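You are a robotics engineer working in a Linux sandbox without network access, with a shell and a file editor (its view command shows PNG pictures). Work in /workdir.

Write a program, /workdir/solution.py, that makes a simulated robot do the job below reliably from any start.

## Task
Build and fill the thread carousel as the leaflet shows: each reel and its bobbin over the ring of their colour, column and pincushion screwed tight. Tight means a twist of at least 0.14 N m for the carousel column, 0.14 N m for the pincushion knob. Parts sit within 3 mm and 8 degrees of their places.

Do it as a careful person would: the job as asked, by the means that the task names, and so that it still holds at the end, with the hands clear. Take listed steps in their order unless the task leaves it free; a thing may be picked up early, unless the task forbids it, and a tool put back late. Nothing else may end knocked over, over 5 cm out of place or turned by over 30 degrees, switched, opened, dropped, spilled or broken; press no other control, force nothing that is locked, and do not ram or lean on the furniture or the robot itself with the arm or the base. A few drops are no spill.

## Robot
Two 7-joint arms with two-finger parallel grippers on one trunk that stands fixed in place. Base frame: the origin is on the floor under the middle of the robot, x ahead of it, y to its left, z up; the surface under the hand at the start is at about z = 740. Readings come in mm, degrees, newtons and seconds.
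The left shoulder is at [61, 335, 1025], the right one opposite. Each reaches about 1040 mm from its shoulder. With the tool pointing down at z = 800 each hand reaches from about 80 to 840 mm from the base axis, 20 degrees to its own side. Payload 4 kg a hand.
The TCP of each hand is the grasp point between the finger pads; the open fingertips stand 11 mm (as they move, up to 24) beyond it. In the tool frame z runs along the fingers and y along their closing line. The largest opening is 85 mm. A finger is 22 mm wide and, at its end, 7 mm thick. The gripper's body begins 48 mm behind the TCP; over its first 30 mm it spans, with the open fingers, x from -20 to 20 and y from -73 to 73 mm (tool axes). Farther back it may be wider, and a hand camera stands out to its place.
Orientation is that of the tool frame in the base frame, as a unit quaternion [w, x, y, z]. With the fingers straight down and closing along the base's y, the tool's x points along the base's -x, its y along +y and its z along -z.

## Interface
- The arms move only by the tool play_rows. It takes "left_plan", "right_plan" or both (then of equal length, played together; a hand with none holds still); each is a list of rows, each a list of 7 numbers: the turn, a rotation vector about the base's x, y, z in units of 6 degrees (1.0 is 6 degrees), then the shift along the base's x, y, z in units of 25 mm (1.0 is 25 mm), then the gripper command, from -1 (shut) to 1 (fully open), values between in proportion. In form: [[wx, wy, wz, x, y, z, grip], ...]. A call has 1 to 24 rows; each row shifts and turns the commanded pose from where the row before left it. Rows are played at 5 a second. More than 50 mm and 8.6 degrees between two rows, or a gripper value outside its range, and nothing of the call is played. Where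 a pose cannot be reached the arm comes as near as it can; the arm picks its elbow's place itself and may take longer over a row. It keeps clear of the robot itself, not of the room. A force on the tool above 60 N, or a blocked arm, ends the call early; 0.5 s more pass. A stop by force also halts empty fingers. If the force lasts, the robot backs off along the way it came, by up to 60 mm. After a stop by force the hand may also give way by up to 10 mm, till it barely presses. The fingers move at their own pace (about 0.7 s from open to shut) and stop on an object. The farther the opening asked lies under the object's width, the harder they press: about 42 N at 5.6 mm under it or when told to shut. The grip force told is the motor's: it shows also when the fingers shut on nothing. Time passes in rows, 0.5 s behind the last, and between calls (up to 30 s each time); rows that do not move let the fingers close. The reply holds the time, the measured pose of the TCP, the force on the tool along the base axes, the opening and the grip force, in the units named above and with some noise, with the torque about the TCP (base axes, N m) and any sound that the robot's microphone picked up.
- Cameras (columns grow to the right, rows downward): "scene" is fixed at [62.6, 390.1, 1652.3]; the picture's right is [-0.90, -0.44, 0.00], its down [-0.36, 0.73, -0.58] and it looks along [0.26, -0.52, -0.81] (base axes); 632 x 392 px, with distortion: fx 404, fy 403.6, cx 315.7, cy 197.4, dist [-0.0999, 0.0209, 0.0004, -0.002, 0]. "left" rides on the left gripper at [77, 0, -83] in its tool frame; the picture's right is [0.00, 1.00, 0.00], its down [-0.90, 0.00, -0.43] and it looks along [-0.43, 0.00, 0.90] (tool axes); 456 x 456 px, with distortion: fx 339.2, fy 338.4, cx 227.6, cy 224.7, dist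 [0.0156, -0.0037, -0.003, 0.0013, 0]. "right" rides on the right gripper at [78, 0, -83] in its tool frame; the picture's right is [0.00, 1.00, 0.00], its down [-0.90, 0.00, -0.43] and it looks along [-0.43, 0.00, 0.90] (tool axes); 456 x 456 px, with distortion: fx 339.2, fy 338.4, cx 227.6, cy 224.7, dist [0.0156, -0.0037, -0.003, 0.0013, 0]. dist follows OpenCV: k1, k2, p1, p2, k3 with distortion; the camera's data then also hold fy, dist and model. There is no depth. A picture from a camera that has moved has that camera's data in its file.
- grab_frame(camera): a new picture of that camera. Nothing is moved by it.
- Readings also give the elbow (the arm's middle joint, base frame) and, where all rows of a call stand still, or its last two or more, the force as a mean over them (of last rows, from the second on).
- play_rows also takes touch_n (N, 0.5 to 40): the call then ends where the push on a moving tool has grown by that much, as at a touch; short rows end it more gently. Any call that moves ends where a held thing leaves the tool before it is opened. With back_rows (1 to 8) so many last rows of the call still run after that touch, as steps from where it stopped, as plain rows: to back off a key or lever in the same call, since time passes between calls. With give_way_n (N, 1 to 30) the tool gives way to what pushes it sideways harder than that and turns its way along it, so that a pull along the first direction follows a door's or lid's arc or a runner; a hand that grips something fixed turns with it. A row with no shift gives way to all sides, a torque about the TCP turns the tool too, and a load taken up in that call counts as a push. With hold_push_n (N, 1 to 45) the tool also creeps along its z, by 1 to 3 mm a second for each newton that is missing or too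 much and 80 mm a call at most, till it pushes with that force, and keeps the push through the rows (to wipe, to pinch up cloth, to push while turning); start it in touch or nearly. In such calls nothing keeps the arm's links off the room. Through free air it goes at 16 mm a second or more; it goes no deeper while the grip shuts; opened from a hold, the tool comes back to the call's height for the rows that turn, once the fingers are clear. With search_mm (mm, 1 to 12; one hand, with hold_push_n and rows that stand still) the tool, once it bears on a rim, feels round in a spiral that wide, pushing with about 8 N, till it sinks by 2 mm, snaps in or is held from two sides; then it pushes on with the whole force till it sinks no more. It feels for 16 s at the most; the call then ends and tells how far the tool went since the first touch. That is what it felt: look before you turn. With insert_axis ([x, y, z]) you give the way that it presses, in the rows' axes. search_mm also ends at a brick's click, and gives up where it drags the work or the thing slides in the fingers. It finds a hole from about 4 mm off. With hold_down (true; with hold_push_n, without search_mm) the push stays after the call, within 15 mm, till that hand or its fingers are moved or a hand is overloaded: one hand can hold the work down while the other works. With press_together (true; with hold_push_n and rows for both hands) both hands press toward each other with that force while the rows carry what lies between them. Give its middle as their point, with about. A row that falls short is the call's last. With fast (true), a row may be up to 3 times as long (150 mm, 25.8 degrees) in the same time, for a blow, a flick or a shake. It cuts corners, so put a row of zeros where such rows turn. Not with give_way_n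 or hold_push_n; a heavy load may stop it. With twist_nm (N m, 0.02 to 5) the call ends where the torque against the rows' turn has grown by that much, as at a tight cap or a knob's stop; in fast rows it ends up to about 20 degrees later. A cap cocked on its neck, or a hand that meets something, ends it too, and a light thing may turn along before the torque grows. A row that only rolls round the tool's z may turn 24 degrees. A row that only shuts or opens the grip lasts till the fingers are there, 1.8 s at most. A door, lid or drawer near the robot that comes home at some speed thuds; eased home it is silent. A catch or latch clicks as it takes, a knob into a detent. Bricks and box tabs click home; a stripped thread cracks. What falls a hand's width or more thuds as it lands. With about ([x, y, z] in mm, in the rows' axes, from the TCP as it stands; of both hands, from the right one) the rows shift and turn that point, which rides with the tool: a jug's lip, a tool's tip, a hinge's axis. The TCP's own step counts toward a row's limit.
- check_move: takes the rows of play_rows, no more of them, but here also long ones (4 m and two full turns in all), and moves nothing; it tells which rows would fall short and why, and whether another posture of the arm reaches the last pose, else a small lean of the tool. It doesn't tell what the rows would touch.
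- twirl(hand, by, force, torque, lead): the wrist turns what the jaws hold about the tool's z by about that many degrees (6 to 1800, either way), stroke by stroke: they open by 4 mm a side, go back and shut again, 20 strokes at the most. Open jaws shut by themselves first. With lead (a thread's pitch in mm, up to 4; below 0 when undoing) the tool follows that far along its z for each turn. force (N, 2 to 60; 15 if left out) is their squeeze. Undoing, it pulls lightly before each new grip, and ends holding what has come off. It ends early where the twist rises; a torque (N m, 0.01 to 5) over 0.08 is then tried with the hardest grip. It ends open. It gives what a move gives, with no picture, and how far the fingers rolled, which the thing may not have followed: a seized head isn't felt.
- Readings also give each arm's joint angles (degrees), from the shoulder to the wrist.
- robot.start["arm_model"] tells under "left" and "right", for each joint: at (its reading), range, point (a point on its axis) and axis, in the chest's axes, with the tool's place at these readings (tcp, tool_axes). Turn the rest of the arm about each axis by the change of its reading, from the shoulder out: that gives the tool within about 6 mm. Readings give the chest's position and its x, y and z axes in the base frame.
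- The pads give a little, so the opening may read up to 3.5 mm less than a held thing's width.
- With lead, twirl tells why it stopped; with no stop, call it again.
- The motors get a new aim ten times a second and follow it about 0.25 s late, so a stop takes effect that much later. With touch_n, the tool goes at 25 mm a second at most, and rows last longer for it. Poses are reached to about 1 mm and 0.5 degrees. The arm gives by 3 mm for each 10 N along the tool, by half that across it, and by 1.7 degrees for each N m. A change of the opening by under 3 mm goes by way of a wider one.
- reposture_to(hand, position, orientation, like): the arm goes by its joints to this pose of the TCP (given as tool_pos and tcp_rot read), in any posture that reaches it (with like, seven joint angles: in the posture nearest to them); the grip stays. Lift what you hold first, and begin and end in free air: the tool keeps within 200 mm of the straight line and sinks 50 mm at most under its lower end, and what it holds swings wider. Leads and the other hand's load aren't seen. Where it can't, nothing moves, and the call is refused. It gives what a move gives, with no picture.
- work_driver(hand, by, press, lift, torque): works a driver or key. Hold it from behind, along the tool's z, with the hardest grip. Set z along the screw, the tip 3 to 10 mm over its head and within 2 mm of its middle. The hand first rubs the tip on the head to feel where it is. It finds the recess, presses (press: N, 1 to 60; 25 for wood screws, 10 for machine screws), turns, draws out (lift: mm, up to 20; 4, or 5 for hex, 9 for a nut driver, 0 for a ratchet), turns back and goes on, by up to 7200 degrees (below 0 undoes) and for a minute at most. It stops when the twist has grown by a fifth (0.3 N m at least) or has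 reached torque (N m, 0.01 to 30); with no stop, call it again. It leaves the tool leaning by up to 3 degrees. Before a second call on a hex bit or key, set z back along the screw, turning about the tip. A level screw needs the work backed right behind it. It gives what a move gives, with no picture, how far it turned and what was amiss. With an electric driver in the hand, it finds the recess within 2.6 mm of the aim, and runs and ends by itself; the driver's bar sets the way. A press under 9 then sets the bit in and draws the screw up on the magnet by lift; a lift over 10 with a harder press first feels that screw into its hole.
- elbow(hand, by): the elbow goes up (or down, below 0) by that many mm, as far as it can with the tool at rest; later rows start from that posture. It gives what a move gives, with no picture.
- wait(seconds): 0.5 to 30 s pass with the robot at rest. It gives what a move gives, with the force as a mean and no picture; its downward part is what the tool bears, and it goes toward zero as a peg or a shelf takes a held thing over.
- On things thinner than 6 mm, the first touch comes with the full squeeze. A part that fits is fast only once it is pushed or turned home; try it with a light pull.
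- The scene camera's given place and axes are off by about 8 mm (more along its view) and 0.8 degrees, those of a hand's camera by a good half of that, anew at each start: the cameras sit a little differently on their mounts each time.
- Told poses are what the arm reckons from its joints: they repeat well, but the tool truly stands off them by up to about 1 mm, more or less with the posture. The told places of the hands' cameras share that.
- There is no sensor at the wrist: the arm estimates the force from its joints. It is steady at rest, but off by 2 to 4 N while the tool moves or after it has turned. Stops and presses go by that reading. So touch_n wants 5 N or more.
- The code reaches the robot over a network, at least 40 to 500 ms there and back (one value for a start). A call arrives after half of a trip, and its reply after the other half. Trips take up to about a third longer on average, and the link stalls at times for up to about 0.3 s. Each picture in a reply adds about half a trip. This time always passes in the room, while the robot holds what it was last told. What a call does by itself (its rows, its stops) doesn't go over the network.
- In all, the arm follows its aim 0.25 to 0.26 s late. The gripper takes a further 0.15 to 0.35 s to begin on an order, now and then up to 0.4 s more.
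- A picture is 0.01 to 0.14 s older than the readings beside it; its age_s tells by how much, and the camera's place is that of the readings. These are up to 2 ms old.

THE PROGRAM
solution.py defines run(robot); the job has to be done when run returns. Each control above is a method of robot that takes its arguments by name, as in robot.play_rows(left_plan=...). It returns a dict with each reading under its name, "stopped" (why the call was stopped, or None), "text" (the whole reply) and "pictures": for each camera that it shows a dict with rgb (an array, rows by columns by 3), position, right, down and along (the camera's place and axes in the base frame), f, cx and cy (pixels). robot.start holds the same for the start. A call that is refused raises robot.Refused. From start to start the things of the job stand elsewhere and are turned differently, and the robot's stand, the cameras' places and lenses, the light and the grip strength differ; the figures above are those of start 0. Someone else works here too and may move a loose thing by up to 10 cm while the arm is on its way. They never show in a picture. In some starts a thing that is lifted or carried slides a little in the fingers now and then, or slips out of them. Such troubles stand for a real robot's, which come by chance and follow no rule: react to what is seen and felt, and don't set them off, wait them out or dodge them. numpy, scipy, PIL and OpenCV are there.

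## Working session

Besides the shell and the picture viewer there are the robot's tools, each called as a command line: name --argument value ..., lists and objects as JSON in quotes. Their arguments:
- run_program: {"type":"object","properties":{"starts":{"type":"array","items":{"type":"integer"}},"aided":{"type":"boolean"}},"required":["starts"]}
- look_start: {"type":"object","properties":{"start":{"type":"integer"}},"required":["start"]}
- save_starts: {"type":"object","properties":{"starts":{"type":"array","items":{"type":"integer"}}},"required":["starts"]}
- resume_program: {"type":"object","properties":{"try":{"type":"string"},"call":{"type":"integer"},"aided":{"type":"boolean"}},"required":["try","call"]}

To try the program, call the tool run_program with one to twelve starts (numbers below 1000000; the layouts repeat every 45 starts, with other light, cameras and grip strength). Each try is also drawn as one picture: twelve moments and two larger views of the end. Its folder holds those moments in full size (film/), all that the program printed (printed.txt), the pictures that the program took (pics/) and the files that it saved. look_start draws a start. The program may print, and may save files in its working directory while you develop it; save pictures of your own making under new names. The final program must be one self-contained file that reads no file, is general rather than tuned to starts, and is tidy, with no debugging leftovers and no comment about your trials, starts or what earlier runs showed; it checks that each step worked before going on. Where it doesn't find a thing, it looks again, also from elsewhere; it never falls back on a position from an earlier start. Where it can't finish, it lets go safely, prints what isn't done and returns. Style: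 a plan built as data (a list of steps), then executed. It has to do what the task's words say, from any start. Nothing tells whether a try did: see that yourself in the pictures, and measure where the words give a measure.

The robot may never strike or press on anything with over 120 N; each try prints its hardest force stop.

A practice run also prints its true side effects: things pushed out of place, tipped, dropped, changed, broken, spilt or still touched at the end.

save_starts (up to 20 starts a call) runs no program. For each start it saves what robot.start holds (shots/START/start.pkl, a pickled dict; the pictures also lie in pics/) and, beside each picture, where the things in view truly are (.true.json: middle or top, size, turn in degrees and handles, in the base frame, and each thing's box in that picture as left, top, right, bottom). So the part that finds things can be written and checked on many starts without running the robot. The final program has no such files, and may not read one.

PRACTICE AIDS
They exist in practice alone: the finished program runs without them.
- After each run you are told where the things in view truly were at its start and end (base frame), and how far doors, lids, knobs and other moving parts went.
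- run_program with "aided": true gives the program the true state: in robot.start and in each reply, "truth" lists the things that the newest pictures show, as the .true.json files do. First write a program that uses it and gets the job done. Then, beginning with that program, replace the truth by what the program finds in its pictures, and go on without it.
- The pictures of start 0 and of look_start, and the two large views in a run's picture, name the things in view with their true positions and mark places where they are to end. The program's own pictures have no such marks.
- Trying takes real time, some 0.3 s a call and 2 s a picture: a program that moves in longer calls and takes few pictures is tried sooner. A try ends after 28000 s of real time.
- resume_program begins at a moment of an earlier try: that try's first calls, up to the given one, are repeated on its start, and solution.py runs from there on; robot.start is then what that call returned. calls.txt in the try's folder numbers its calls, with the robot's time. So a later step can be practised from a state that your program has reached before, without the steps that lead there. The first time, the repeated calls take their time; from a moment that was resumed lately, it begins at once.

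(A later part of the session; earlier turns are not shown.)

```bash
cd /workdir; cat src/c_bench.py src/d_arm.py
```

```text
# ---------------------------------------------------------------- the table and what stands on it

CELL = 3.0
CELLS = grid(np.arange(170, 950, CELL), np.arange(-640, 640, CELL), [0]).reshape(260, -1, 3)
DECKS = {"mat": MAT, "rack": 16, "foot": 20, "large tier": 14, "small tier": 8}  # flat tops that things may lie on
SEEN, SURE = 0.5, 0.85  # the scores at which a match counts, and at which the search ends


def cell_of(points):
    index = np.clip((points[..., :2] - CELLS[0, 0, :2]) / CELL + 0.5, 0, np.subtract(CELLS.shape[:2], 1)).astype(int)
    return index[..., 0], index[..., 1]


class Bench:
    """What is known of the table: the mats, the things on it, the leaflet, and where others' things lie."""

    def __init__(self):
        self.mats, self.things = [], []
        self.leaflet = None
        self.foreign = np.zeros(CELLS.shape[:2], bool)
        self.mounds = np.zeros(CELLS.shape[:2])

    def of_kind(self, kind, colour=None):
        return [t for t in self.things if t.kind == kind and colour in (None, t.colour)]

    def besides(self, *things):
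        return [t for t in self.things if t not in things]

    def floors(self, spot, reach, without=None):
        """The heights that the ground may have within reach of a spot."""
        ring = np.r_[spot[:2], 0] + reach * toward(np.arange(0, 360, 30))
        heights = np.full(len(ring), TABLE)
        for deck in self.mats + self.besides(without):
            if deck.kind in DECKS and deck.tilt < 3:
                top = deck.t[2] + DECKS[deck.kind]
                heights = np.where(deck.distance(ring + (top - 4) * UP) < 0, np.maximum(heights, top), heights)
        return list(np.unique(heights.round(1)))

    def vacant(self, point):
        return (not self.foreign[cell_of(point)] and self.before_leaflet(point) > 8
                and all(t.distance(point) > 2 for t in self.things))

    def mark_foreign(self, area, margin, height):
        """Keep out of an area, and above a mound that rises from `margin` outside its rim."""
        inset = CELL * (cv2.distanceTransform(area, cv2.DIST_L2, 3) - cv2.distanceTransform(1 - area, cv2.DIST_L2, 3))
        self.foreign |= area > 0
        self.mounds = np.maximum(self.mounds, TABLE + np.minimum(1.5 * (inset + margin), height))

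    def before_leaflet(self, points):
        """The distance of points from the leaning leaflet; below 0 behind it."""
        foot, facing = self.leaflet
        q = points - foot
        beside = np.maximum(abs(q @ np.cross(UP, facing)) - 300, 0)
        front = q @ facing * np.cos(np.radians(25)) + q[..., 2] * np.sin(np.radians(25))
        return np.max([front, np.where(beside > 0, beside, front), q[..., 2] - 300], 0)


class Plan:
    """The views' colours laid out as seen from above, at one height."""

    def __init__(self, views, height, others=()):
        self.points = (CELLS + height * UP).reshape(-1, 3)
        self.layers = [(view, np.flatnonzero(view.shows(self.points, others))) for view in views]

    def hide(self, thing):
        self.layers = [(view, cells[view.sees_past(self.points[cells], [thing])]) for view, cells in self.layers]

    @property
    def cover(self):
        cells = np.concatenate([cells for _, cells in self.layers])
        return np.bincount(cells, minlength=len(self.points)).reshape(CELLS.shape[:2])

    def of(self, paint):
        total = np.zeros(len(self.points))
        for view, cells in self.layers:
            total[cells] += sample(view.paints[paint], view.project(self.points[cells]))
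        return (total.reshape(CELLS.shape[:2]) / np.maximum(self.cover, 1)).astype(np.float32)

    def spots(self, paint, radius, count):
        """The middles of the clearest patches of this colour and size, on bare ground."""
        def blur(image, size):
            return cv2.GaussianBlur(image, (0, 0), size / CELL)
        colour, seen = self.of(paint), (self.cover > 0).astype(np.float32)
        bare = blur(self.of("bare"), radius + 12) / (blur(seen, radius + 12) + 0.01)
        strength = (blur(colour, 0.55 * radius) - blur(colour, 1.4 * radius)) * ramp(bare, 0.15, 0.45)
        peak = (strength == cv2.dilate(strength, np.ones((7, 7)))) & (strength > 0.01)
        return CELLS[peak][np.argsort(-strength[peak])][:count]


def teal_patches(views):
    """The outlines, on the table, of the patches that may be mats; the largest first."""
    teal = cv2.morphologyEx((Plan(views, TABLE + MAT).of("teal") > 0.45).astype(np.uint8), cv2.MORPH_OPEN,
                            np.ones((4, 4)))
    contours = sorted(cv2.findContours(teal, cv2.RETR_EXTERNAL, cv2.CHAIN_APPROX_NONE)[0], key=cv2.contourArea)
    return [CELLS[c[:, 0, 1], c[:, 0, 0]] for c in contours[::-1] if cv2.contourArea(c) * CELL ** 2 > 3000]


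def find_block(kind, spot, height, views, others, span):
    trials = (best_move(Thing(kind, None, turn(yaw * UP), np.r_[spot[:2], height]), views, others,
                        level_moves(span, 3)) for yaw in np.arange(-14, 15, 2))
    return refine(best_of(trials), views, others, (5, 5, 0.3, 0.02, 0.02, 5), reaches=(5, 3, 2))


def find_leaflet(views, rack):
    """The leaflet's lower edge, behind the rack: a straight line with brighter paper beyond it."""
    best = (-np.inf, None, None)
    for yaw in np.arange(-12, 12.1, 1):
        facing = -toward(yaw)
        lines = grid(np.arange(60, 230, 2), np.arange(-190, 150, 10), [0]) @ turn(yaw * UP).T
        points = lines + np.r_[rack.t[:2], TABLE]
        steps, counts = np.zeros(len(points)), np.zeros(len(points))
        for view in views:
            shown = view.shows(points)
            paper, ground = (sample(view.rgb, view.project(points[shown] + d * facing)).min(1) + 5 for d in (-2, 4))
            steps[shown] += np.clip(np.log(paper / ground), -0.5, 0.5)
            counts[shown] += 1
        scores = (steps / np.maximum(counts, 1)).reshape(85, -1).mean(1)
        if scores.max() > best[0]:
            best = (scores.max(), np.r_[rack.t[:2], TABLE] - facing * (60 + 2 * scores.argmax()), facing)
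    return best[1:]


def find_cloth(plan):
    """The area that the yellow cloth covers."""
    yellow = cv2.morphologyEx((plan.of("yellow") > 0.3).astype(np.uint8), cv2.MORPH_CLOSE, np.ones((3, 3)))
    core = cv2.morphologyEx(yellow, cv2.MORPH_OPEN, cv2.getStructuringElement(cv2.MORPH_ELLIPSE, (9, 9)))
    count, labels, stats, _ = cv2.connectedComponentsWithStats(core)
    if count < 2:
        return core
    heap = (labels == 1 + stats[1:, cv2.CC_STAT_AREA].argmax()).astype(np.uint8)
    for _ in range(5):
        heap |= cv2.dilate(heap, np.ones((3, 3))) & yellow
    return heap | cv2.dilate(heap, np.ones((41, 21))) & (plan.cover == 0)


def find_next_table(plan, rack):
    """The area from where, beyond the rack, the ground turns to wood."""
    share = plan.of("wood").sum(0) / ((plan.cover > 0).sum(0) + 20)
    edge = CELLS[0, (share > 0.4) & (CELLS[0, :, 1] < rack.t[1]), 1].max(initial=-np.inf)
    return (CELLS[..., 1] <= edge).astype(np.uint8)


def find_loose(bench, thing, views, plan):
    """Matches for a loose thing, on the table and the mats, where no other thing is known to be."""
    shape, found = thing.shape, []
    paint = thing.colour or {"white": "speck"}.get(shape.paint, shape.paint)
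    spots = plan.spots(paint, max(shape.radius, 8), 60) + (TABLE + 10) * UP
    for spot in itertools.islice(filter(bench.vacant, spots), 8):
        near = best_views(views, spot, bench.things, 3)
        if near:
            match = locate(thing, spot, near, bench.things, bench.floors(spot, shape.radius + 8), 10 + thing.size / 4)
            if bench.vacant(match.middle):
                found.append(match)
        if found and found[-1].score > SURE:
            break
    return found


def find_fallen(bench, thing, views):
    """Matches for a thing below where it was last known to be, also on top of other things."""
    matches = (locate(thing, spot, views, bench.things, bench.floors(spot, 25), 22, keep=2)
               for spot in thing.middle + level_moves(40, 40))
    return [match for match in matches if bench.vacant(match.middle)]


def find_pegs(rack, views, others):
    """The pegs that stand in the rack."""
    pegs = [Thing("peg", None, np.eye(3), rack.t + rack.R[:, 1] * y) for y in (90, 30, -30, -90)]
    for peg in pegs:
        near = best_views(views, peg.point(70), others, 3)
        peg.take_pose(refine(best_move(peg, near, others, level_moves(5, 1)), near, others,
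                             (3, 3, 0.5, 0.5, 0.5, 1)))
    return pegs


LOOSE = [("foot", None), ("large tier", None), ("small tier", None), ("column", None),
         *(("reel", c) for c in COLOURS), ("knob", None), *(("bobbin", c) for c in COLOURS), ("washer", None),
         *[("thimble", None)] * 3]


def read_bench(views):
    """All that these views of the whole table show."""
    bench, patches = Bench(), teal_patches(views)[:2]
    if not patches:
        raise Mishap("the mats are not to be found")
    for patch in patches:
        spot = (patch.min(0) + patch.max(0)) / 2
        bench.mats.append(find_block("mat", spot, TABLE, views, (), 30))
    brown = Plan(views, TABLE + MAT + 16).of("brown")
    bar = cv2.blur(brown, (73, 9)) - cv2.blur(brown, (73, 27))
    bar *= np.min([mat.distance(CELLS + (TABLE + 4) * UP) for mat in bench.mats], 0) < 0
    rack = find_block("rack", CELLS.reshape(-1, 3)[bar.argmax()], TABLE + MAT, views, (), 15)
    bench.leaflet = find_leaflet(views, rack)
    bench.things = [rack]
    bench.things += find_pegs(rack, views, [rack])
    plan = Plan(views, TABLE + 16, bench.things)
    bench.mark_foreign(find_next_table(plan, rack), -40, 130)
    for kind, colour in LOOSE:
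        thing = Thing(kind, colour, np.eye(3), np.zeros(3))
        found = best_of([thing, *find_loose(bench, thing, views, plan)])
        if found.score > SEEN:
            bench.things.append(found)
            plan.hide(found)
        if kind == "knob":
            bench.mark_foreign(find_cloth(plan), 10, 100)
    return bench


# ---------------------------------------------------------------- the arms
# A pose is six numbers: the TCP's place, the tool's lean from straight down (a turn about the base's
# x and y), and the compass direction in which its camera stands out.

SHOULDERS = {"left": np.array([61.0, 335, 1025]), "right": np.array([61.0, -335, 1025])}
UPPER_ARM, FOREARM, HAND = 420.8, 314.4, 309.0
SHORTEST, LONGEST = 250.0, 724.0  # from the shoulder to the wrist
DOWN = np.diag([1.0, -1, -1])
RISE = np.array([0, 0, 1.0, 0, 0, 0])
ROLL = np.array([0, 0, 0, 0, 0, 1.0])
WIDE = 85.0


def axes_of(poses):
    return turn(poses[..., 3:] * [1, 1, 0]) @ turn(poses[..., 3:] * UP) @ DOWN


def pose_of(R, t, hand):
    back = -R[..., 2]
    lean = unit(np.cross(UP, back)) * angle_between(back, UP)[..., None]
    heading = bearing(t + HAND * back - SHOULDERS[hand])
    compass = heading + wrap(bearing((turn(-lean) @ R)[..., 0]) - heading)
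    return np.concatenate([t, lean[..., :2], compass[..., None]], -1)


def strain(poses, hand):
    """A cost that grows as the joints come near their ends, with the elbow up; infinite beyond them."""
    _, y, z = np.moveaxis(axes_of(poses), -1, 0)
    wrist = poses[..., :3] - HAND * z - SHOULDERS[hand]
    span, out, hinge = norm(wrist), unit(wrist), unit(np.cross(UP, wrist))
    along = np.minimum((UPPER_ARM ** 2 - FOREARM ** 2 + span ** 2) / (2 * span), UPPER_ARM)[..., None]
    forearm = wrist - along * out - np.sqrt(UPPER_ARM ** 2 - along ** 2) * np.cross(out, hinge)
    knuckle, bend = unit(np.cross(forearm, z)), angle_between(forearm, z)
    swing = poses[..., 5] - bearing(wrist)
    roll = np.degrees(np.arctan2((np.cross(knuckle, y) * z).sum(-1), -(knuckle * y).sum(-1)))
    roll = np.maximum(abs(swing + wrap(roll - swing)), abs(swing))
    near = np.array([ramp(span, 685, LONGEST), ramp(span, 290, SHORTEST), ramp(bend, 98, 113), ramp(bend, 24, 10),
                     ramp(angle_between(hinge, knuckle), 70, 120), ramp(roll, 115, 160)])
    return np.where(near.max(0) < 1, 3 * (near ** 2).sum(0) + (roll / 160) ** 2, np.inf)


def within_reach(poses, hand):
    """The poses, shifted toward or away from the shoulder as far as the arm's length asks."""
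    wrist = poses[:, :3] - HAND * axes_of(poses)[..., 2] - SHOULDERS[hand]
    wanted = np.sqrt(np.maximum(np.clip(norm(wrist), SHORTEST, LONGEST) ** 2 - wrist[:, 2] ** 2, 1))
    return poses + np.pad(unit(wrist[:, :2]) * wanted[:, None] - wrist[:, :2], ((0, 0), (0, 4)))


def line(start, goal, step, swing=7.5):
    """Poses on a straight way, the start left out."""
    change = goal - start
    count = int(max(norm(change[:3]) / step, (norm(change[3:5]) + abs(change[5])) / swing)) + 1
    return np.linspace(start, goal, count + 1)[1:]


class Arm:
    """One arm with its gripper and camera.

    `load` is the thing that it holds, in tool axes, and `source` the grasp by which it takes it.
    """

    def __init__(self, robot, hand):
        self.robot, self.hand = robot, hand
        self.home = np.array([330, 1.5 * SHOULDERS[hand][1], 1040, 0, 0, 0])
        self.opening, self.load, self.source, self.camera = WIDE, None, None, None
        self.refused = []
        self.read(robot.start)

    def read(self, reply):
        self.R = Rotation.from_quat(np.roll(reply[f"{self.hand}_tcp_rot"], -1)).as_matrix()
        self.t = np.array(reply[f"{self.hand}_tool_pos"], float)
        self.pose = pose_of(self.R, self.t, self.hand)
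        self.gap, self.squeeze = reply[f"{self.hand}_finger_gap"], reply[f"{self.hand}_grasp_force"]
        return reply

    @property
    def carried(self):
        return self.load.placed_by(self.R, self.t)

    def holds(self, thing):
        return abs(self.gap - thing.shape.grip[0] + 1) < 4 and self.squeeze > 4

    def pose_for(self, axis, underside):
        """The pose that brings the held thing's underside to a point, with its axis as given."""
        R = aligning(self.carried.axis, axis) @ self.R
        return pose_of(R, underside - R @ self.load.t, self.hand)

    def rows(self, way):
        poses = np.vstack([self.pose, way])
        R = axes_of(poses)
        grip = np.full(len(way), np.clip(2 * self.opening / WIDE - 1, -1, 1))
        return np.c_[turn_of(R[1:] @ R[:-1].transpose(0, 2, 1)) / 6, np.diff(poses[:, :3], axis=0) / 25, grip].tolist()

    def can_follow(self, way):
        some = np.unique(np.linspace(len(way) - 1, 0, 16).astype(int))
        return "fall short" not in self.robot.check_move(**{f"{self.hand}_plan": self.rows(way[some])})["text"]

    def play(self, way, **options):
        """Follow the poses; tell why the arm stopped, if it did."""
        for first in range(0, len(way), 24):
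            reply = self.read(self.robot.play_rows(**{f"{self.hand}_plan": self.rows(way[first:first + 24])},
                                                   **options))
            if self.load and not self.holds(self.load):
                raise Mishap(f"the {self.load} slipped out of the fingers")
            if reply["stopped"]:
                return reply["stopped"]
        return None

    def follow(self, way):
        stopped = self.play(way)
        if stopped or norm(self.t - way[-1, :3]) > 6 or norm(self.pose[3:] - way[-1, 3:]) > 4:
            self.refused.append(way[-1])
            raise Mishap(f"the {self.hand} hand did not get where it should")

    def feel_toward(self, goal, force):
        """Go gently toward a pose; tell whether something was touched on the way."""
        return bool(self.play(line(self.pose, goal, 5), touch_n=force))

    def press(self, way, force, **options):
        self.play(way, hold_push_n=force, insert_axis=[0, 0, -1], **options)

    def set_fingers(self, opening):
        self.opening = float(np.clip(opening, 0, WIDE))
        self.read(self.robot.play_rows(**{f"{self.hand}_plan": self.rows(self.pose[None])}))

    def open_wide(self):
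        if self.opening < WIDE:
            self.set_fingers(WIDE)

    def go_home(self):
        """Take the plain posture, elbow up, clear of the work."""
        self.read(self.robot.reposture_to(hand=self.hand, position=self.home[:3].tolist(), orientation=[0, 1, 0, 0],
                                          like=[0, 25, -20, 85, 10, 72, -20]))

    def look(self):
        view = View(self.robot.grab_frame(camera=self.hand)["pictures"][self.hand], self.t, self.gap)
        return self.develop(view) if self.camera else view

    def develop(self, view):
        error, white = self.camera
        view.mount(error)
        view.read_colours(white)
        return view

    def check_load(self, views):
        """See how the thing sits in the fingers: as it was taken, or slid and swung between the pads."""
        views, pads = [view.from_tool() for view in views], 12 * UP
        firm = refine(self.load, views, (), (0.8, 0.5, 0.4, 0.4, 0.8, 3), reaches=(2, 1.5))
        moves = grid(np.arange(-9, 10), [0], np.arange(-8, 15))
        swung = (self.load.seen_from(np.eye(3), pads).placed_by(turn([0, a, 0]), pads) for a in range(-24, 25, 3))
        slid = refine(best_of(best_move(trial, views, (), moves) for trial in swung), views, (),
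                      (3, 0.5, 3, 0.4, 5, 3))
        found = slid if slid.score > firm.score + 0.05 else firm
        if found.score > SEEN:
            self.load = found
```

```bash
cd /workdir; cat src/e_planner.py; cat tmp/mk.py tmp/hooks.py tmp/ed.py
```

```text
# ---------------------------------------------------------------- ways to hold things and to get about

PLAY = 8.0  # by how much the fingers open beyond a thing's width
SPINS = np.arange(0, 360, 15.0)
LEANS = (0, 7, 14, 22, 30, 40, 50, 58, 66, 74, 90, 115, 125, 180)
BODY = np.array([[(30, -13, -114), (98, 13, -90)], [(62, -13, -90), (98, 13, -83)],
                 [(-56, -25, -118), (-31, 25, -82)], [(35, -45, -165), (80, 45, -135)]])
Hold = namedtuple("Hold", "cost lean R t")  # the tool's pose in the frame of the thing that it holds
Grasp = namedtuple("Grasp", "cost pose thing")
Transfer = namedtuple("Transfer", "cost arm pick place")


@functools.lru_cache(None)
def hand_points(gap):
    """Points on the hand and the wrist, in tool axes, and the room that each wants to spare."""
    sets = []
    for (low, high), spare in zip([*gripper_boxes(gap), *BODY], [0, 0, 1, 1, 3] * 2 + [3] + [4] * len(BODY)):
        points = grid(*(np.linspace(a, b, int((b - a) / (5 + 2.5 * spare)) + 2) for a, b in zip(low, high)))
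        sets.append((points[((points == low) | (points == high)).any(1)], spare))
    angle, back = grid(np.arange(0, 360, 30), np.arange(100, 370, 18)).T
    sets.append((np.where(back < 250, 38, 46)[:, None] * toward(angle) - back[:, None] * UP, 6))
    return np.vstack([p for p, _ in sets]), np.concatenate([np.full(len(p), spare) for p, spare in sets])


class Space:
    """The room among the things on the bench. Those in `under` may be grazed, like the table."""

    def __init__(self, bench, things, under=()):
        self.bench, self.under = bench, [*bench.mats, *under]
        self.things = [t for t in things if t not in under]
        self.middles = np.array([t.middle for t in self.things])
        self.reaches = np.array([t.size + 25 for t in self.things])

    def above_ground(self, points):
        return min(points[:, 2].min() - TABLE, *(t.distance(points).min() for t in self.under))

    def room(self, points, spare):
        over_mounds = (points[:, 2] - self.bench.mounds[cell_of(points)]) / 1.8
        least = (np.minimum(self.bench.before_leaflet(points) - 5, over_mounds) - spare).min()
        near = cdist(self.middles, points) < self.reaches[:, None]
        for i in np.flatnonzero(near.any(1)):
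            least = min(least, (self.things[i].distance(points[near[i]]) - spare[near[i]]).min())
        return least

    def clear(self, poses, cloud, margin):
        placed = (cloud[0] @ R.T + pose[:3] for R, pose in zip(axes_of(poses), poses))
        return all(self.room(points, cloud[1]) > margin and self.above_ground(points) > margin for points in placed)

    def crowding(self, pose, thing):
        """A cost for how close the hand comes to other things as it sinks onto this one."""
        width = thing.shape.grip[0]
        points, spare = hand_points(width + PLAY)
        points = (points + (fingertips(width) - fingertips(width + PLAY)) * UP) @ axes_of(pose).T + pose[:3]
        if self.above_ground(points) < 0.5 or thing.distance(points).min() < 0.5:
            return np.inf
        room = min(self.room(points + rise * UP, spare) for rise in (0, 22, 45))
        return np.inf if room < -3 else max(8 - room, 0) ** 2 / 12 + 4 * max(1.5 - room, 0)


def space_round(bench, thing, without):
    others = bench.besides(without)
    skin = thing.shape.bodies[0].skin[0] @ thing.R.T + thing.t
    beneath = skin[skin[:, 2] < skin[:, 2].min() + 1.5] - 3 * UP
    return Space(bench, others, [t for t in others if t.distance(beneath).min() < -0.7])


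@functools.lru_cache(None)
def ways_to_hold(kind):
    """The ways for the pads to lie along a thing's axis, the surest first."""
    shape = SHAPES[kind]
    width, low, high = shape.grip
    tip, stretch, found = fingertips(width), np.linspace(low, high, 60)[:, None] * UP, []
    heights = np.linspace(low + 3.7, high - 0.7, int(np.clip((high - low) / 3, 1, 7)))
    for lean in sorted({sign * lean for lean in LEANS for sign in (1, -1)} - {-180}):
        R = turn([0, lean, 0]) @ DOWN
        insets = (2.7,) if abs(wrap(lean, 180)) < 35 else (2.3, 7, 12)
        for height, inset, aside in itertools.product(heights, insets, (0, -4, 4, -7.5, 7.5)):
            t = height * UP - R @ (aside, 0, tip - inset)
            x, _, z = ((stretch - t) @ R).T
            touched = (abs(x) < 10) & (z < tip) & (z > tip - 32)
            share = touched.mean() * (high - low) / min(high - low, 24)
            if share > 0.2 and shape.bodies[0].distance(hand_points(width + 6)[0] @ R.T + t).min() > 0.5:
                cost = 6 * max(1 - share, 0) ** 2 + (x[touched].mean() / 7) ** 2 + min(abs(lean) / 18, 3) ** 2
                found.append(Hold(cost + 0.01 * (high - height), abs(lean), R, t))
    return sorted(found, key=lambda hold: hold.cost)


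def shunned(arm, poses):
    """A cost for poses like those that the arm could not take."""
    return sum(15 * ((norm(poses[:, :2] - pose[:2]) < 40) & (norm(poses[:, 3:] - pose[3:]) < 20))
               for pose in arm.refused)


def best_grasp(arm, choices, hold, spins, rise, bound):
    """The cheapest pose with this hold on one of the choices, each a thing with the space round it."""
    best = Grasp(bound, None, None)
    for thing, space in choices:
        frames = thing.R @ turn(spins[:, None] * UP)
        R, t = frames @ hold.R, thing.t + frames @ hold.t
        tips = t + R[..., 2] * fingertips(thing.shape.grip[0])
        low = tips[:, 2] - abs(R[:, 2, :2]) @ (11, thing.shape.grip[0] / 2 + 10)
        possible = (R[:, 2, 2] < (0.02 if thing.kind == "peg" else -0.26)) & (low > TABLE)
        if not possible.any():
            continue
        poses = pose_of(R[possible], t[possible], arm.hand)
        costs = np.maximum(strain(poses, arm.hand), strain(poses + rise * RISE, arm.hand)) + shunned(arm, poses)
        costs += (norm(poses[:, 3:5]) / 40) ** 2 + np.minimum(norm(poses[:, 3:] - arm.pose[3:]), 60) / 150
        for cost, pose in sorted(zip(costs, poses), key=lambda option: option[0]):
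            if cost >= best.cost:
                break
            best = min(best, Grasp(cost + space.crowding(pose, thing), pose, thing), key=lambda g: g.cost)
    return best


def best_transfer(bench, arms, thing, goals, rise, max_lean, keep_spin=False, in_place_of=None):
    """The cheapest way to take a thing and bring it to one of the goals. `arms` maps each arm to a cost."""
    ends = [thing, thing.about_middle(thing.R @ DOWN, thing.middle)] if thing.shape.reversible else [thing]
    sources = [(end, space_round(bench, end, in_place_of or thing)) for end in ends]
    targets = [(goal, space_round(bench, goal, in_place_of or thing)) for goal in goals]
    level = bearing(np.cross(UP, thing.axis) @ thing.R if thing.tilt > 4 else thing.R[0])
    steps = int(thing.shape.period // 15) if keep_spin else 1
    best = Transfer(60, None, None, None)
    for hold, arm, first in itertools.product(ways_to_hold(thing.kind), arms, range(steps)):
        left = best.cost - hold.cost - arms[arm]
        if left > 0 and hold.lean <= max_lean:
            spins = SPINS[first::steps] + level
            picks = [best_grasp(arm, [source], hold, sign * spins, 50, left) for source, sign in zip(sources, (1, -1))]
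            pick = min(picks, key=lambda grasp: grasp.cost)
            if pick.thing:
                place = best_grasp(arm, targets, hold, spins if keep_spin else SPINS, rise, left - pick.cost)
                if place.thing:
                    best = Transfer(hold.cost + arms[arm] + pick.cost + place.cost, arm, pick, place)
    return best if best.arm else None


def free_spots(bench, thing):
    """Places on flat ground, on and between the mats, with the most room round them."""
    corners = np.vstack([mat.t + grid([-110, 110], [-90, 90], [0]) @ mat.R.T for mat in bench.mats])
    spots = grid(*(np.arange(a, b, 20) for a, b in zip(corners.min(0)[:2], corners.max(0)[:2])), [TABLE + 15])
    spots = spots[[len(bench.floors(spot, thing.size + 20)) == 1 for spot in spots]]
    room = np.min([t.distance(spots) for t in bench.besides(thing)] + [TABLE - bench.mounds[cell_of(spots)]], 0)
    worth = np.where(room > thing.size + 25, np.minimum(room, 130) - 0.15 * norm(spots - (430, 0, TABLE)), -np.inf)
    chosen = []
    while len(chosen) < 7 and worth.max() > -np.inf:
        chosen.append(spots[worth.argmax()])
        worth[norm(spots - chosen[-1]) < 80] = -np.inf
    return [np.r_[spot[:2], bench.floors(spot, 1)[0]] for spot in chosen]


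def viewpoint(space, arm, point, compass, distance):
    """A pose that aims the camera at a point, from about that side and that distance."""
    way = bearing(point - SHOULDERS[arm.hand])
    lean, heading, extra = grid([0, 12, 25, 38, -12, -25], SPINS + compass, [0, 35, 70]).T
    R = turn(-lean[:, None] * toward(way + 90)) @ turn(heading[:, None] * UP) @ DOWN
    eyes = point - (R @ CAMERA_AXES[:, 2]) * (distance + extra)[:, None]
    poses = pose_of(R, eyes - R @ CAMERA_PLACE, arm.hand)
    costs = strain(poses, arm.hand) + shunned(arm, poses) + abs(wrap(heading - compass)) / 25 + abs(lean) / 15
    costs += extra / 30 + 10 * (angle_between(eyes - point, UP) > 45)
    for i in np.argsort(costs)[:np.isfinite(costs).sum()]:
        if space.clear(poses[i:i + 1], hand_points(WIDE), 15):
            return poses[i]
    raise Mishap(f"the {arm.hand} camera cannot be brought over {point[:2].round()}")


def route(space, arm, goal):
    """The lowest way to a pose that has room to spare: straight there, or else up, across and down."""
    points, spare = hand_points(round(arm.opening))
    if arm.load:
        skin = np.vstack([body.skin[0] for body in arm.load.shape.bodies]) @ arm.load.R.T + arm.load.t
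        points, spare = np.vstack([points, skin]), np.r_[spare, np.zeros(len(skin))]
    start, step = arm.pose, 30 if arm.load else 42
    heights = np.arange(max(start[2], goal[2]), 1100, 15)
    for over, onto in [(start, goal)] + [(np.r_[start[:2], z, start[3:]], np.r_[goal[:2], z, goal[3:]])
                                         for z in heights]:
        if space.clear(within_reach(np.vstack([over, line(over, onto, 15)]), arm.hand), (points, spare), 14):
            legs = [line(a, b, step) for a, b in ((start, over), (over, onto), (onto, goal)) if norm(a - b) > 0.01]
            return np.vstack([within_reach(np.vstack([start, *legs]), arm.hand)[1:-1], goal])
    arm.refused.append(goal)
    raise Mishap(f"there is no clear way for the {arm.hand} hand")
"""mk.py [final] | [state.pk|-] [stop step] [extra.py]"""
import sys,glob,zlib,base64
s=''.join(open(f).read() for f in sorted(glob.glob('/workdir/src/[a-z]_*.py')))
a=sys.argv[1:]+['-']*3
if a[0]!='final':
    s+=open('/workdir/tmp/hooks.py').read()
    s+='RESUME = '+('None' if a[0]=='-' else 'pickle.loads(zlib.decompress(base64.b64decode(%r)))'%base64.b64encode(zlib.compress(open(a[0],'rb').read())))+'\n'
    s+='STOP = %r\n'%(None if a[1]=='-' else a[1])
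    if a[2]!='-': s+=open(a[2]).read()
open('/workdir/solution.py','w').write(s); compile(s,'s','exec')


# ======== development hooks
import pickle, time, traceback, re, base64, zlib
np.set_printoptions(suppress=True, linewidth=200, precision=1)
_LOG = open('log.txt', 'w')
def log(*a): print(*a, file=_LOG, flush=True)
def _f(x):
    if isinstance(x, Thing): return f'<{x} {x.t} tilt {x.tilt:.1f} s {x.score:.2f}>'
    if isinstance(x, Transfer): return f'[{x.arm.hand} cost {x.cost:.1f} pick {x.pick.pose} {x.pick.cost:.1f} place {x.place.pose} {x.place.cost:.1f}]'
    if isinstance(x, Step): return x.name
    if isinstance(x, Arm): return x.hand
    if isinstance(x, View): return f'v{x.n}'
    if isinstance(x, (list, tuple)): return '(' + ', '.join(map(_f, x)) + ')'
    return str(x)
class _Spy:
    def __init__(s, r): s.r = r; s.start = r.start; s.Refused = r.Refused; s.n = 0; s.job = None; s.t = 0
    def __getattr__(s, name):
        def call(**kw):
            r = getattr(s.r, name)(**kw); s.n += 1
            h = kw.get('hand') or kw.get('camera') or ('left' if 'left_plan' in kw else 'right')
            opt = {k: v for k, v in kw.items() if 'plan' not in k and k not in ('hand', 'like', 'orientation', 'position')}
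            extra = [x for x in r['text'].split('\n') if not x.startswith(('left_', 'right_', 'chest', 'time_s', 'truth', 'every row', 'stopped')) and 'allow a turn' not in x]
            if name == 'grab_frame':
                s.pic = r['pictures'][h]; s.truth = r.get('truth'); return r
            if name == 'check_move':
                if extra: log('    #%d check' % s.n, extra)
                return r
            s.t = r['time_s']
            log('    #%d %.0fs %s %s %s n%d' % (s.n, r['time_s'], name[:5], h[0], opt or '', len(kw.get(h + '_plan', []))), r[h + '_tool_pos'], 'F', r[h + '_force'], 'Tz', r[h + '_ft_torque'][2], 'g', r[h + '_finger_gap'], r[h + '_grasp_force'], (r['stopped'] or '').replace('the force on the tool changed by as much as was asked','TOUCH')[:110].split('; the comm')[0], extra or '')
            return r
        return call
def _state(job):
    b = job.bench; T = b.things
    return dict(mats=[(t.kind, t.colour, t.R, t.t) for t in b.mats], things=[(t.kind, t.colour, t.R, t.t) for t in T], leaflet=b.leaflet,
                foreign=b.foreign, mounds=b.mounds.round().astype(np.int16), mounted={k: T.index(t) for k, t in job.mounted.items() if t in T},
                cams=[a.camera for a in job.arms], loads=[a.load and (a.load.kind, a.load.colour, a.load.R, a.load.t) for a in job.arms])
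def _restore(job, d):
    b = job.bench; b.mats = [Thing(*t) for t in d['mats']]; b.things = [Thing(*t) for t in d['things']]; b.leaflet = d['leaflet']
    b.foreign = d['foreign']; b.mounds = d['mounds'] * 1.0; job.mounted = {k: b.things[i] for k, i in d['mounted'].items()}
    for a, c in zip(job.arms, d['cams']): a.camera = c
_look = Arm.look
def _look2(arm):
    v = _look(arm); spy = arm.robot; v.n = spy.n; st = _state(spy.job); st.pop('foreign'); st.pop('mounds')
    pickle.dump(dict(pictures={arm.hand: spy.pic}, truth=spy.truth or [], last={arm.hand + '_tool_pos': arm.t, arm.hand + '_finger_gap': arm.gap}, state=st), open(f'{spy.n}.pkl', 'wb'))
    return v
Arm.look = _look2
_follow = Arm.follow
def _follow2(arm, way):
    _follow(arm, way)
Arm.follow = _follow2
def _wrap(name, after=None, Job=Job):
    f = getattr(Job, name)
    def g(job, *a, **k):
        t0 = time.process_time()
        try: r = f(job, *a, **k)
        except Exception as e:
            log('  !', name, _f(a), repr(e)); raise
        log('  ' + name, _f(a), '->', _f(r), after(job, *a) if after else '', 'cpu %.1f' % (time.process_time() - t0)); return r
    setattr(Job, name, g)
_wrap('update', lambda j, t, *a: _tr(j.robot, t))
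_wrap('is_seated', lambda j, a, t, s: _tr(j.robot, t))
for _n in ('choose', 'search', 'screw', 'recover', 'review', 'find_carousel'): _wrap(_n)
def _tr(spy, t):
    key = {'large tier': 'large', 'small tier': 'small', 'reel': 'cotton reel', 'bobbin': 'steel bobbin'}.get(t.kind, t.kind)
    c = [x for x in spy.truth or [] if key in x['name'] and 'centre' in x and norm(np.array(x['centre']) - t.middle) < 25]
    return ' ERR %s tilt %.0f/%s' % ((t.middle - c[0]['centre']).round(1), t.tilt, c[0]['tilt']) if c else ''
_wrap('catch_thread')
_wrap('grip', lambda j, t, tr: _f(tr.arm.load))
_wrap('check_load', lambda a, v: _f(a.load) + str(a.load.axis * 57.3) + _tr(a.robot, a.carried), Arm)
_wrap('follow_carousel', lambda j, v, s, *c: _f(j.mounted[s.base]) + str(j.mounted[s.base].axis[:2] * 57.3) + ' spin %.1f' % bearing(j.mounted.get('large tier', j.mounted['foot']).R[:, 0]))
_wrap('insert', lambda j, a, s: 'off %s' % (a.carried.t - j.seat(s).t))
_carry = Job.carry_out
def _carry2(job, step, thing):
    if step.name in job.mounted and RESUME and step.name in RESUME['mounted']: return True
    if STOP and step.name == STOP: raise SystemExit
    log(f'== {step.name} after call {job.robot.n} at {job.robot.t:.0f}s'); pickle.dump(_state(job), open(f'state_{job.robot.n}.pk', 'wb'))
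    return _carry(job, step, thing)
Job.carry_out = _carry2
_survey = Job.survey
def _survey2(job):
    job.robot.job = job
    if RESUME:
        _restore(job, RESUME)
        for a in job.arms: a.opening = WIDE if a.gap > 84 else a.gap
    else: _survey(job)
    for t in job.bench.things: log(_f(t))
Job.survey = _survey2
_run = run
def run(robot):
    try: _run(_Spy(robot))
    except SystemExit: pass
    except Exception:
        log(traceback.format_exc()); print(traceback.format_exc()[-300:])
def sub(p,a,b,n=1):
    s=open(p).read(); assert s.count(a)>=1,(p,a); open(p,'w').write(s.replace(a,b) if n==0 else s.replace(a,b,n))
def between(p,a,b,new):
    s=open(p).read(); i=s.index(a); j=s.index(b,i) if b else len(s); open(p,'w').write(s[:i]+new+s[j:])
A,B,C,D,E,F=('/workdir/src/'+x for x in ('a_shapes.py','b_vision.py','c_bench.py','d_arm.py','e_planner.py','f_job.py'))
H='/workdir/tmp/hooks.py'
```

```bash
cd /workdir; cat src/f_job.py
```

```text
# ---------------------------------------------------------------- the job

TWIST = 0.28  # N m, for the column and the knob
PITCH = 1.25
ATTEMPTS = 10


class Step(namedtuple("Step", "kind label base seat entry twist", defaults=[0])):
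    """Fit a part to its `base`: its underside ends at `seat`, in the base's frame, and meets it `entry` higher."""

    @property
    def name(self):
        return f"{self.label} {self.kind}".strip()

    @property
    def home(self):
        """How far over its seat the part may stop and yet be rightly in."""
        return 8.5 if self.twist else 0.7 if self.kind == "peg" else 2.5

    @property
    def colour(self):
        return self.label if SHAPES[self.kind].paint == "own" else None


def make_plan():
    """The leaflet's steps, in their order. The foot stays where it stands."""
    return [Step("washer", "", "foot", 20 * UP, 48),
            Step("large tier", "", "foot", 24.6 * UP, 43.4),
            Step("column", "", "foot", 56 * UP, 12, TWIST),
            *(Step("peg", colour, "large tier", RING_RADIUS * toward(90 * k) + 3.4 * UP, 10.6)
              for k, colour in enumerate(COLOURS)),
            *(Step("reel", colour, f"{colour} peg", 10.6 * UP, 73.4) for colour in COLOURS),
            *(Step("bobbin", colour, f"{colour} peg", 64.6 * UP, 19.4) for colour in COLOURS),
            Step("small tier", "", "column", 73.7 * UP, 44.3),
            Step("knob", "", "small tier", 33 * UP, 11.5, TWIST),
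            *(Step("thimble", label, "small tier", (STUD_RADIUS + 0.7) * toward(120 * k) + 8 * UP, 15)
              for k, label in enumerate(("first", "second", "third")))]


def ready_pose(grasp):
    """The pose over a grasp in which the fingertips are well clear of the thing."""
    thing = grasp.thing
    top = (thing.shape.bodies[0].skin[0] @ thing.R[2]).max() + thing.t[2]
    return grasp.pose + (top + 22 - grasp.pose[2] - 24 * axes_of(grasp.pose)[2, 2]) * RISE


def is_blind(transfer):
    """Whether the held thing, or the fingers, will hide the seat from the camera."""
    return "tier" in transfer.place.thing.kind or norm(transfer.place.pose[3:5]) > 35


class Job:
    def __init__(self, robot):
        self.robot, self.bench = robot, Bench()
        self.arms = [Arm(robot, "right"), Arm(robot, "left")]
        self.troubles = (Mishap, robot.Refused)
        self.rows = [300, 450, 590]
        self.mounted = {}
        self.carousel_in_doubt = False

    # ------------------------------------------------------------ getting about

    @property
    def space(self):
        return Space(self.bench, self.bench.things)

    def travel(self, arm, pose):
        """Bring a hand to a pose through free air, with the other hand out of its way."""
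        for other in self.arms:
            if other is not arm:
                self.park(other)
        way = route(self.space, arm, pose)
        if not arm.can_follow(way):
            arm.refused.append(pose)
            raise Mishap(f"the {arm.hand} arm cannot go to {pose[:3].round()}")
        arm.follow(way)

    def park(self, arm):
        if norm(arm.pose - arm.home) > 20:
            arm.play(route(self.space, arm, arm.home))
            arm.go_home()

    def look_at(self, arm, point, compass, distance):
        self.travel(arm, viewpoint(self.space, arm, point, compass, distance))
        arm.open_wide()
        return arm.look()

    def look_round(self, point, sides, distance):
        """Views of a point from the nearer hand; `sides` count from the way in which that arm reaches out."""
        arm = min(self.arms, key=lambda a: abs(norm((point - SHOULDERS[a.hand])[:2]) - 400))
        return [self.look_at(arm, point, bearing(point - SHOULDERS[arm.hand]) + side, distance) for side in sides]

    # ------------------------------------------------------------ finding things

    def sweep(self, arm, rows):
        """Views from above of the arm's half of the table, with the camera over these rows."""
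        views, columns = [], np.sign(arm.home[1]) * np.array([390, 130])
        arm.open_wide()
        for k, x in enumerate(rows):
            for y in columns[::(-1) ** k]:
                arm.play(line(arm.pose, np.array([x - 65, y, 977, 0, -8, 0]), 42))
                views.append(arm.look())
        return views

    def survey(self):
        """Calibrate the cameras and find all that stands on the table."""
        views = []
        for arm in self.arms:
            arm.go_home()
        for arm in self.arms:
            seen = self.sweep(arm, self.rows[:3])
            arm.camera = calibrate(seen)
            views += [arm.develop(view) for view in seen]
            far = max((patch[:, 0].max() + 40 for patch in teal_patches(views)[:1]), default=0)
            if far > 620:
                self.rows[3:] = [min(far, 780)]
            views += self.sweep(arm, self.rows[3:])
            arm.play(line(arm.pose, arm.home, 42))
        self.bench = read_bench(views)
        self.mounted["foot"] = self.part("foot")
        if self.mounted["foot"] not in self.bench.things:
            self.search(self.mounted["foot"])

    def part(self, kind, colour=None):
        """A loose part of this kind, the nearest to the table's middle. It may yet have to be found."""
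        unseen = Thing(kind, colour, np.eye(3), (450, 0, TABLE))
        loose = [t for t in self.bench.of_kind(kind, colour) if t not in self.mounted.values()]
        return min(loose, key=lambda t: norm(t.t - unseen.t), default=unseen)

    def search(self, thing, step=None):
        """Look for a thing round where it was last known to be, and then all over the table."""
        bench, spot = self.bench, np.r_[thing.middle[:2], TABLE + 15]
        views = self.look_round(spot, (-70, 70), 270)
        found = [thing.at(thing.R, thing.t, 0), *find_loose(bench, thing, views, Plan(views, TABLE + 16, bench.things))]
        if step and best_of(found).score < SURE:
            found += find_fallen(bench, thing, views) + [self.threaded(thing, step, views)]
        if best_of(found).score < 0.72:
            views = []
            for arm in self.arms:
                self.park(arm)
            for arm in self.arms:
                views += self.sweep(arm, self.rows)
                arm.play(line(arm.pose, arm.home, 42))
            found += find_loose(bench, thing, views, Plan(views, TABLE + 16, bench.things))
        if best_of(found).score < SEEN:
            raise Mishap(f"the {thing} is not to be found")
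        thing.take_pose(best_of(found))
        bench.things.append(thing)

    def threaded(self, thing, step, views):
        """The best match for a thing that is on its base: at its seat, or stuck above it."""
        seat, others = self.seat(step), self.bench.besides(thing)
        if thing.kind == "peg":
            return best_lean(seat, seat.t, views, others)
        found = []
        for heights in ([0], np.arange(4, step.entry + 2)):
            trial = best_move(seat, views, others, grid(*[np.arange(-2, 2.1)] * 2, heights), plain=True)
            found.append(refine(best_spin(trial, views, others), views, others, (1, 1, 0.3, 1, 1, 5)))
        return found[1] if found[1].score > found[0].score + 0.1 else found[0]

    def update(self, thing, step, views, span):
        """Correct a thing's pose from close views, the last of which must still show it."""
        others = self.bench.besides(thing)
        slack = ON_LEVEL if abs(wrap(thing.tilt, 90)) < 0.3 else (3, 3, 0.5, 1, 1, 10)
        found = [track(thing, views, others, span, slack)]
        if thing.kind != "peg" or thing.tilt > 20:
            floors = self.bench.floors(thing.middle, thing.shape.radius + 8, thing)
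            found.append(locate(thing, thing.middle, views, others, floors, span, keep=5))
        if norm((thing.t - self.seat(step).t)[:2]) < 20:
            found.append(self.threaded(thing, step, views))
        found = best_of(found)
        if found.score < SEEN or score(found, views[-1:], others) < SEEN - 0.1:
            self.bench.things.remove(thing)
            raise Mishap(f"the {thing} is not where it was")
        thing.take_pose(found)

    @property
    def disc(self):
        """The part by which the carousel's place and turn are best told."""
        return self.mounted.get("large tier", self.mounted["foot"])

    def move_carousel(self, found):
        centre, shift = self.disc.t, (found.t - self.disc.t) * [1, 1, 0]
        spin = turn(turn_of(found.R @ self.disc.R.T) * UP)
        for thing in self.mounted.values():
            R = spin if thing.kind in ("large tier", "peg", "reel", "bobbin") else np.eye(3)
            thing.take_pose(thing.at(R @ thing.R, centre + shift + R @ (thing.t - centre)))

    def follow_carousel(self, views, step):
        """Bring the carousel, and above all the base of this step, up to date; tell whether it is where it was."""
        found = track(self.disc, views, self.bench.besides(self.disc), 8, (4, 4, 0.2, 0.1, 0.1, 5))
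        if found.score > SEEN:
            self.move_carousel(found)
        base = self.mounted[step.base]
        if base.kind in ("foot", "large tier"):
            return found.score > SEEN
        others = self.bench.besides(base)
        upper = (best_lean(base, base.t, views, others) if base.kind == "peg" else
                 track(base, views, others, 3, (1, 1, 0.1, 0.3, 0.3, 8)))
        if upper.score > SEEN - 0.05:
            base.take_pose(upper)
        return (upper if base.kind == "small tier" else found).score > SEEN

    def insist_on_base(self, views, step):
        if not self.follow_carousel(views, step):
            self.carousel_in_doubt = True
            raise Mishap("the carousel is not where it was")

    def find_carousel(self):
        """Find the carousel anew, after it may have been shifted or spun."""
        views, others = self.look_round(self.disc.t, (-60, 60), 320), self.bench.besides(*self.mounted.values())
        found = best_of(best_move(self.disc.at(self.disc.R, self.disc.t + shift), views, others,
                                  level_moves(20, 2), plain=True) for shift in level_moves(120, 40))
        found = refine(best_spin(found, views, others), views, others, (4, 4, 0.2, 0.1, 0.1, 5))
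        if found.score < SEEN - 0.1:
            raise Mishap("the carousel is not to be found")
        self.move_carousel(found)
        if "small tier" in self.mounted:
            tier = self.mounted["small tier"]
            turns = (tier.at(turn(a * UP) @ tier.R, tier.t) for a in range(-60, 60, 4))
            tier.take_pose(best_of(best_move(trial, views, self.bench.besides(tier), level_moves(2, 1))
                                   for trial in turns))
        self.carousel_in_doubt = False

    # ------------------------------------------------------------ planning a step

    def seat(self, step):
        """The step's part as it should sit; the small tier with a stud toward the yellow ring."""
        base = self.mounted[step.base]
        spin = bearing(self.mounted["yellow peg"].t - base.t) if step.kind == "small tier" else 0
        return Thing(step.kind, step.colour, turn(spin * UP), base.t + base.R @ step.seat)

    def over_seat(self, thing, step):
        """How far over its seat a thing stands; infinite unless it is upright and in line with the seat."""
        offset = thing.t - self.seat(step).t
        return offset[2] if norm(offset[:2]) < 3 and thing.tilt < 7 and offset[2] > -4 else np.inf

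    def choose(self, thing, step, arm=None):
        """How to bring a thing straight to its seat, or else to a free spot from where that can be done."""
        arms = {a: 0 if arm in (a, None) else 4 for a in self.arms}
        max_lean = 0 if step.twist else 90 if step.kind == "peg" else 30

        def onward(source, arms):
            return best_transfer(self.bench, arms, source, [self.seat(step)], step.entry + 10, max_lean,
                                 step.kind == "small tier", thing)

        direct = onward(thing, arms)
        if direct and direct.cost < 25:
            return direct, True
        spots = free_spots(self.bench, thing)
        upright = [thing.at(np.eye(3), spot) for spot in spots if step.kind != "peg"]
        goals = [goal for goal in upright if onward(goal, dict.fromkeys(self.arms, 0))]
        staged = goals and best_transfer(self.bench, arms, thing, goals, 30, 74)
        if direct and not (staged and staged.cost < direct.cost):
            return direct, True
        if not staged:
            lying = [pose for spot in spots[:4] for pose in rest_poses(thing, spot, [spot[2]], [90])
                     if abs(pose.axis[1]) > 0.95]
            staged = best_transfer(self.bench, arms, thing, lying, 30, 180)
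        if not staged:
            raise Mishap(f"there is no way to take the {thing}")
        return staged, False

    def size_up(self, thing, step):
        """Look closely at a thing, till a hand stands ready over it with a way to take it that still holds."""
        transfer, direct = self.choose(thing, step)
        arm, views = None, []
        for _ in range(5):
            if transfer.arm is not arm:
                arm, compass = transfer.arm, transfer.pick.pose[5]
                if direct and is_blind(transfer):
                    mouth = self.seat(step).t + step.entry * UP
                    self.insist_on_base([self.look_at(arm, mouth, transfer.place.pose[5] + side, 160)
                                         for side in (60, 0)], step)
                compass += 70 if compass < bearing(thing.t - SHOULDERS[arm.hand]) else -70
                views = [self.look_at(arm, thing.middle, compass, 150 + thing.size)]
            else:
                self.travel(arm, ready_pose(transfer.pick))
                views.append(arm.look())
            self.update(thing, step, views[-3:], 14 if len(views) == 1 else 5)
            transfer, direct = self.choose(thing, step, arm)
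            if len(views) > 1 and transfer.arm is arm and norm(ready_pose(transfer.pick) - arm.pose) < 25:
                break
        return transfer, direct

    # ------------------------------------------------------------ handling things

    def grip(self, thing, transfer):
        arm, grasp = transfer.arm, transfer.pick
        width, ready = thing.shape.grip[0], ready_pose(grasp)
        if norm(ready - arm.pose) > 25:
            self.travel(arm, ready)
        arm.set_fingers(width + PLAY)
        arm.source = grasp
        arm.follow(line(arm.pose, ready - 14 * RISE, 8))
        if arm.feel_toward(grasp.pose, 7) and arm.t[2] - grasp.pose[2] > 2:
            raise Mishap(f"the fingers met something on the way to the {thing}")
        arm.set_fingers(width - (6 if thing.kind == "thimble" else 14))
        if not arm.holds(thing):
            raise Mishap(f"the fingers missed the {thing}")
        load = grasp.thing.seen_from(arm.R, arm.t)
        arm.load = load.about_middle(aligning(load.axis, load.axis * [1, 0, 1]) @ load.R, load.middle * [1, 0, 1])
        self.bench.things.remove(thing)

    def take_aim(self, transfer, step):
        """Hover over the seat; look at the held thing and, from two sides, at what it goes onto."""
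        arm, seat, radius = transfer.arm, transfer.place.thing.t, transfer.place.thing.shape.radius
        blind = is_blind(transfer)
        hover = transfer.place.pose + (step.entry + 15 + (0 if blind else radius * 130 / (77 - radius))) * RISE
        turns = turn(np.array([[55], [-55], [35], [-35]]) * UP)
        aside = pose_of(turns @ axes_of(hover), seat + turns @ (hover[:3] - seat), arm.hand)
        costs = strain(aside, arm.hand) + shunned(arm, aside) + (aside[:, 5] - hover[5]) ** 2 / 1e4 + [0, 0, 1, 1]
        views = []
        for pose in [hover] if blind or costs.min() > 4 else [aside[costs.argmin()], hover]:
            self.travel(arm, within_reach(pose[None], arm.hand)[0])
            views.append(arm.look())
        arm.check_load(views)
        for view in views:
            view.load = arm.load.placed_by(view.tool_R, view.tool_t)
        if not blind:
            self.insist_on_base(views, step)

    def insert(self, arm, step):
        """Lower the held thing onto its base, feeling for the hole if need be; tell whether it went on."""
        base = self.mounted[step.base]
        seat, mouth = self.seat(step).t, base.t + base.R @ (step.seat + step.entry * UP)
        arm.follow(line(arm.pose, arm.pose_for(UP, mouth + 6 * UP), 10))
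        arm.feel_toward(arm.pose_for(UP, seat - 3 * UP), 6)
        for feeling in ({}, {"search_mm": 4}):
            if arm.carried.t[2] - seat[2] > step.home:
                arm.press(np.tile(arm.pose, (10, 1)), 8, **feeling)
        return arm.carried.t[2] - seat[2] < np.clip(step.entry - 10, step.home, 15)

    def catch_thread(self, arm):
        """Give the held thing its first turn, pressing; tell whether it then stands a light pull."""
        arm.press(np.tile(arm.pose, (4, 1)), 5)
        arm.press(line(arm.pose, arm.pose - 80 * ROLL, 5, 10), 5)
        height = arm.t[2]
        arm.play(line(arm.pose, arm.pose + 7 * RISE, 1.5), touch_n=14)
        if arm.t[2] > height + 1.5:
            return False
        arm.press(np.tile(arm.pose, (4, 1)), 2)
        return True

    def fit(self, transfer, step):
        arm = transfer.arm
        for _ in range(3):
            self.take_aim(transfer, step)
            if self.insert(arm, step) and (not step.twist or self.catch_thread(arm)):
                return
        raise Mishap(f"the {step.name} does not go on")

    def screw(self, arm, step):
        """Screw the held thing down; tell whether it stood up to the twist, also when tried once more."""
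        for _ in range(7):
            reply = arm.read(self.robot.twirl(hand=arm.hand, by=1800, force=25, torque=step.twist, lead=PITCH))
            if "torque asked for" in (reply["stopped"] or "") and abs(reply["fingers rolled"]) < 30:
                return True
            if arm.gap < arm.load.shape.grip[0] - 8:
                raise Mishap(f"the {step.name} came off")
        return False

    def set_down(self, transfer):
        arm, goal = transfer.arm, transfer.place.thing
        self.travel(arm, transfer.place.pose + 30 * RISE)
        arm.check_load([arm.look()])
        arm.follow(line(arm.pose, arm.pose_for(goal.axis, goal.t + 10 * UP), 8))
        arm.feel_toward(arm.pose_for(goal.axis, goal.t - 4 * UP), 5)

    def let_go(self, arm, thing):
        thing.take_pose(arm.carried)
        self.bench.things.append(thing)
        arm.load = arm.source = None
        arm.set_fingers(thing.shape.grip[0] + PLAY)
        arm.play(within_reach(line(arm.pose, ready_pose(Grasp(0, arm.pose, thing)), 10), arm.hand))

    def is_seated(self, arm, thing, step):
        """Look whether a thing sits where it should."""
        views = [arm.look()]
        self.follow_carousel(views, step)
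        found = self.threaded(thing, step, views)
        thing.take_pose(found)
        self.carousel_in_doubt = found.score < SEEN
        return found.score > SEEN and self.over_seat(found, step) < 2.5

    def recover(self, thing):
        """Put back what a hand still holds, and take the hands away."""
        for arm in self.arms:
            if arm.source:
                arm.set_fingers(arm.opening)
                if arm.load and arm.holds(thing):
                    self.put_back(arm, thing)
                else:
                    if arm.load:
                        thing.take_pose(arm.carried)
                    arm.load = arm.source = None
                    arm.set_fingers(max(arm.gap, thing.shape.grip[0]) + PLAY)
                    arm.play(within_reach(line(arm.pose, arm.pose + 40 * RISE, 10), arm.hand))
            self.park(arm)

    def put_back(self, arm, thing):
        try:
            self.travel(arm, ready_pose(arm.source))
            goal = arm.source.pose - 3 * RISE
        except self.troubles:
            goal = arm.pose + (TABLE - arm.t[2]) * RISE
        if not arm.holds(thing):
            raise Mishap(f"the {thing} slipped out of the fingers")
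        arm.feel_toward(goal, 6)
        self.let_go(arm, thing)

    # ------------------------------------------------------------ the steps

    def attempt(self, thing, step):
        """Bring a thing one move nearer to its seat; tell whether it sits there now."""
        if self.carousel_in_doubt:
            self.find_carousel()
        if thing not in self.bench.things:
            self.search(thing, step)
        transfer, direct = self.size_up(thing, step)
        arm, height = transfer.arm, self.over_seat(thing, step)
        if height < 2.5 and not step.twist:
            return True
        self.grip(thing, transfer)
        if not (step.twist and height < 8):
            if arm.feel_toward(arm.pose + 20 * RISE, 14):
                raise Mishap(f"the {thing} does not come up")
            if not direct:
                self.set_down(transfer)
                self.let_go(arm, thing)
                return False
            self.fit(transfer, step)
        tight = not step.twist or self.screw(arm, step)
        self.let_go(arm, thing)
        return self.is_seated(arm, thing, step) and tight

    def carry_out(self, step, thing):
        troubled = False
        for _ in range(ATTEMPTS):
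            try:
                if troubled:
                    self.recover(thing)
                troubled = False
                if self.attempt(thing, step):
                    self.mounted[step.name] = thing
                    return
            except self.troubles as trouble:
                print(f"{step.name}: {trouble}")
                troubled = True
        self.recover(thing)
        raise Mishap(f"the {step.name} could not be fitted")

    def review(self, plan):
        """Look the carousel over; return the steps, with their things, whose parts do not show in their places."""
        views = self.look_round(self.disc.t + 80 * UP, (-100, 0, 100), 260)
        self.follow_carousel(views, plan[-1])
        outer = [(step, self.mounted[step.name]) for step in plan if step.kind in ("reel", "bobbin", "thimble")]
        return [(step, thing) for step, thing in outer
                if best_move(thing, views, self.bench.besides(thing), level_moves(2, 1)).score < SEEN]


def run(robot):
    job, plan = Job(robot), make_plan()
    try:
        job.survey()
        for step in plan:
            job.carry_out(step, job.part(step.kind, step.colour))
        for step, thing in job.review(plan):
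            del job.mounted[step.name]
            job.carry_out(step, thing)
    except job.troubles as trouble:
        print(f"Stopped: {trouble}.")
    for arm in job.arms:
        with contextlib.suppress(*job.troubles):
            job.park(arm)
    missing = [step.name for step in plan if step.name not in job.mounted]
    print("Not done: " + ", ".join(missing) if missing else "The carousel is built and filled.")
```

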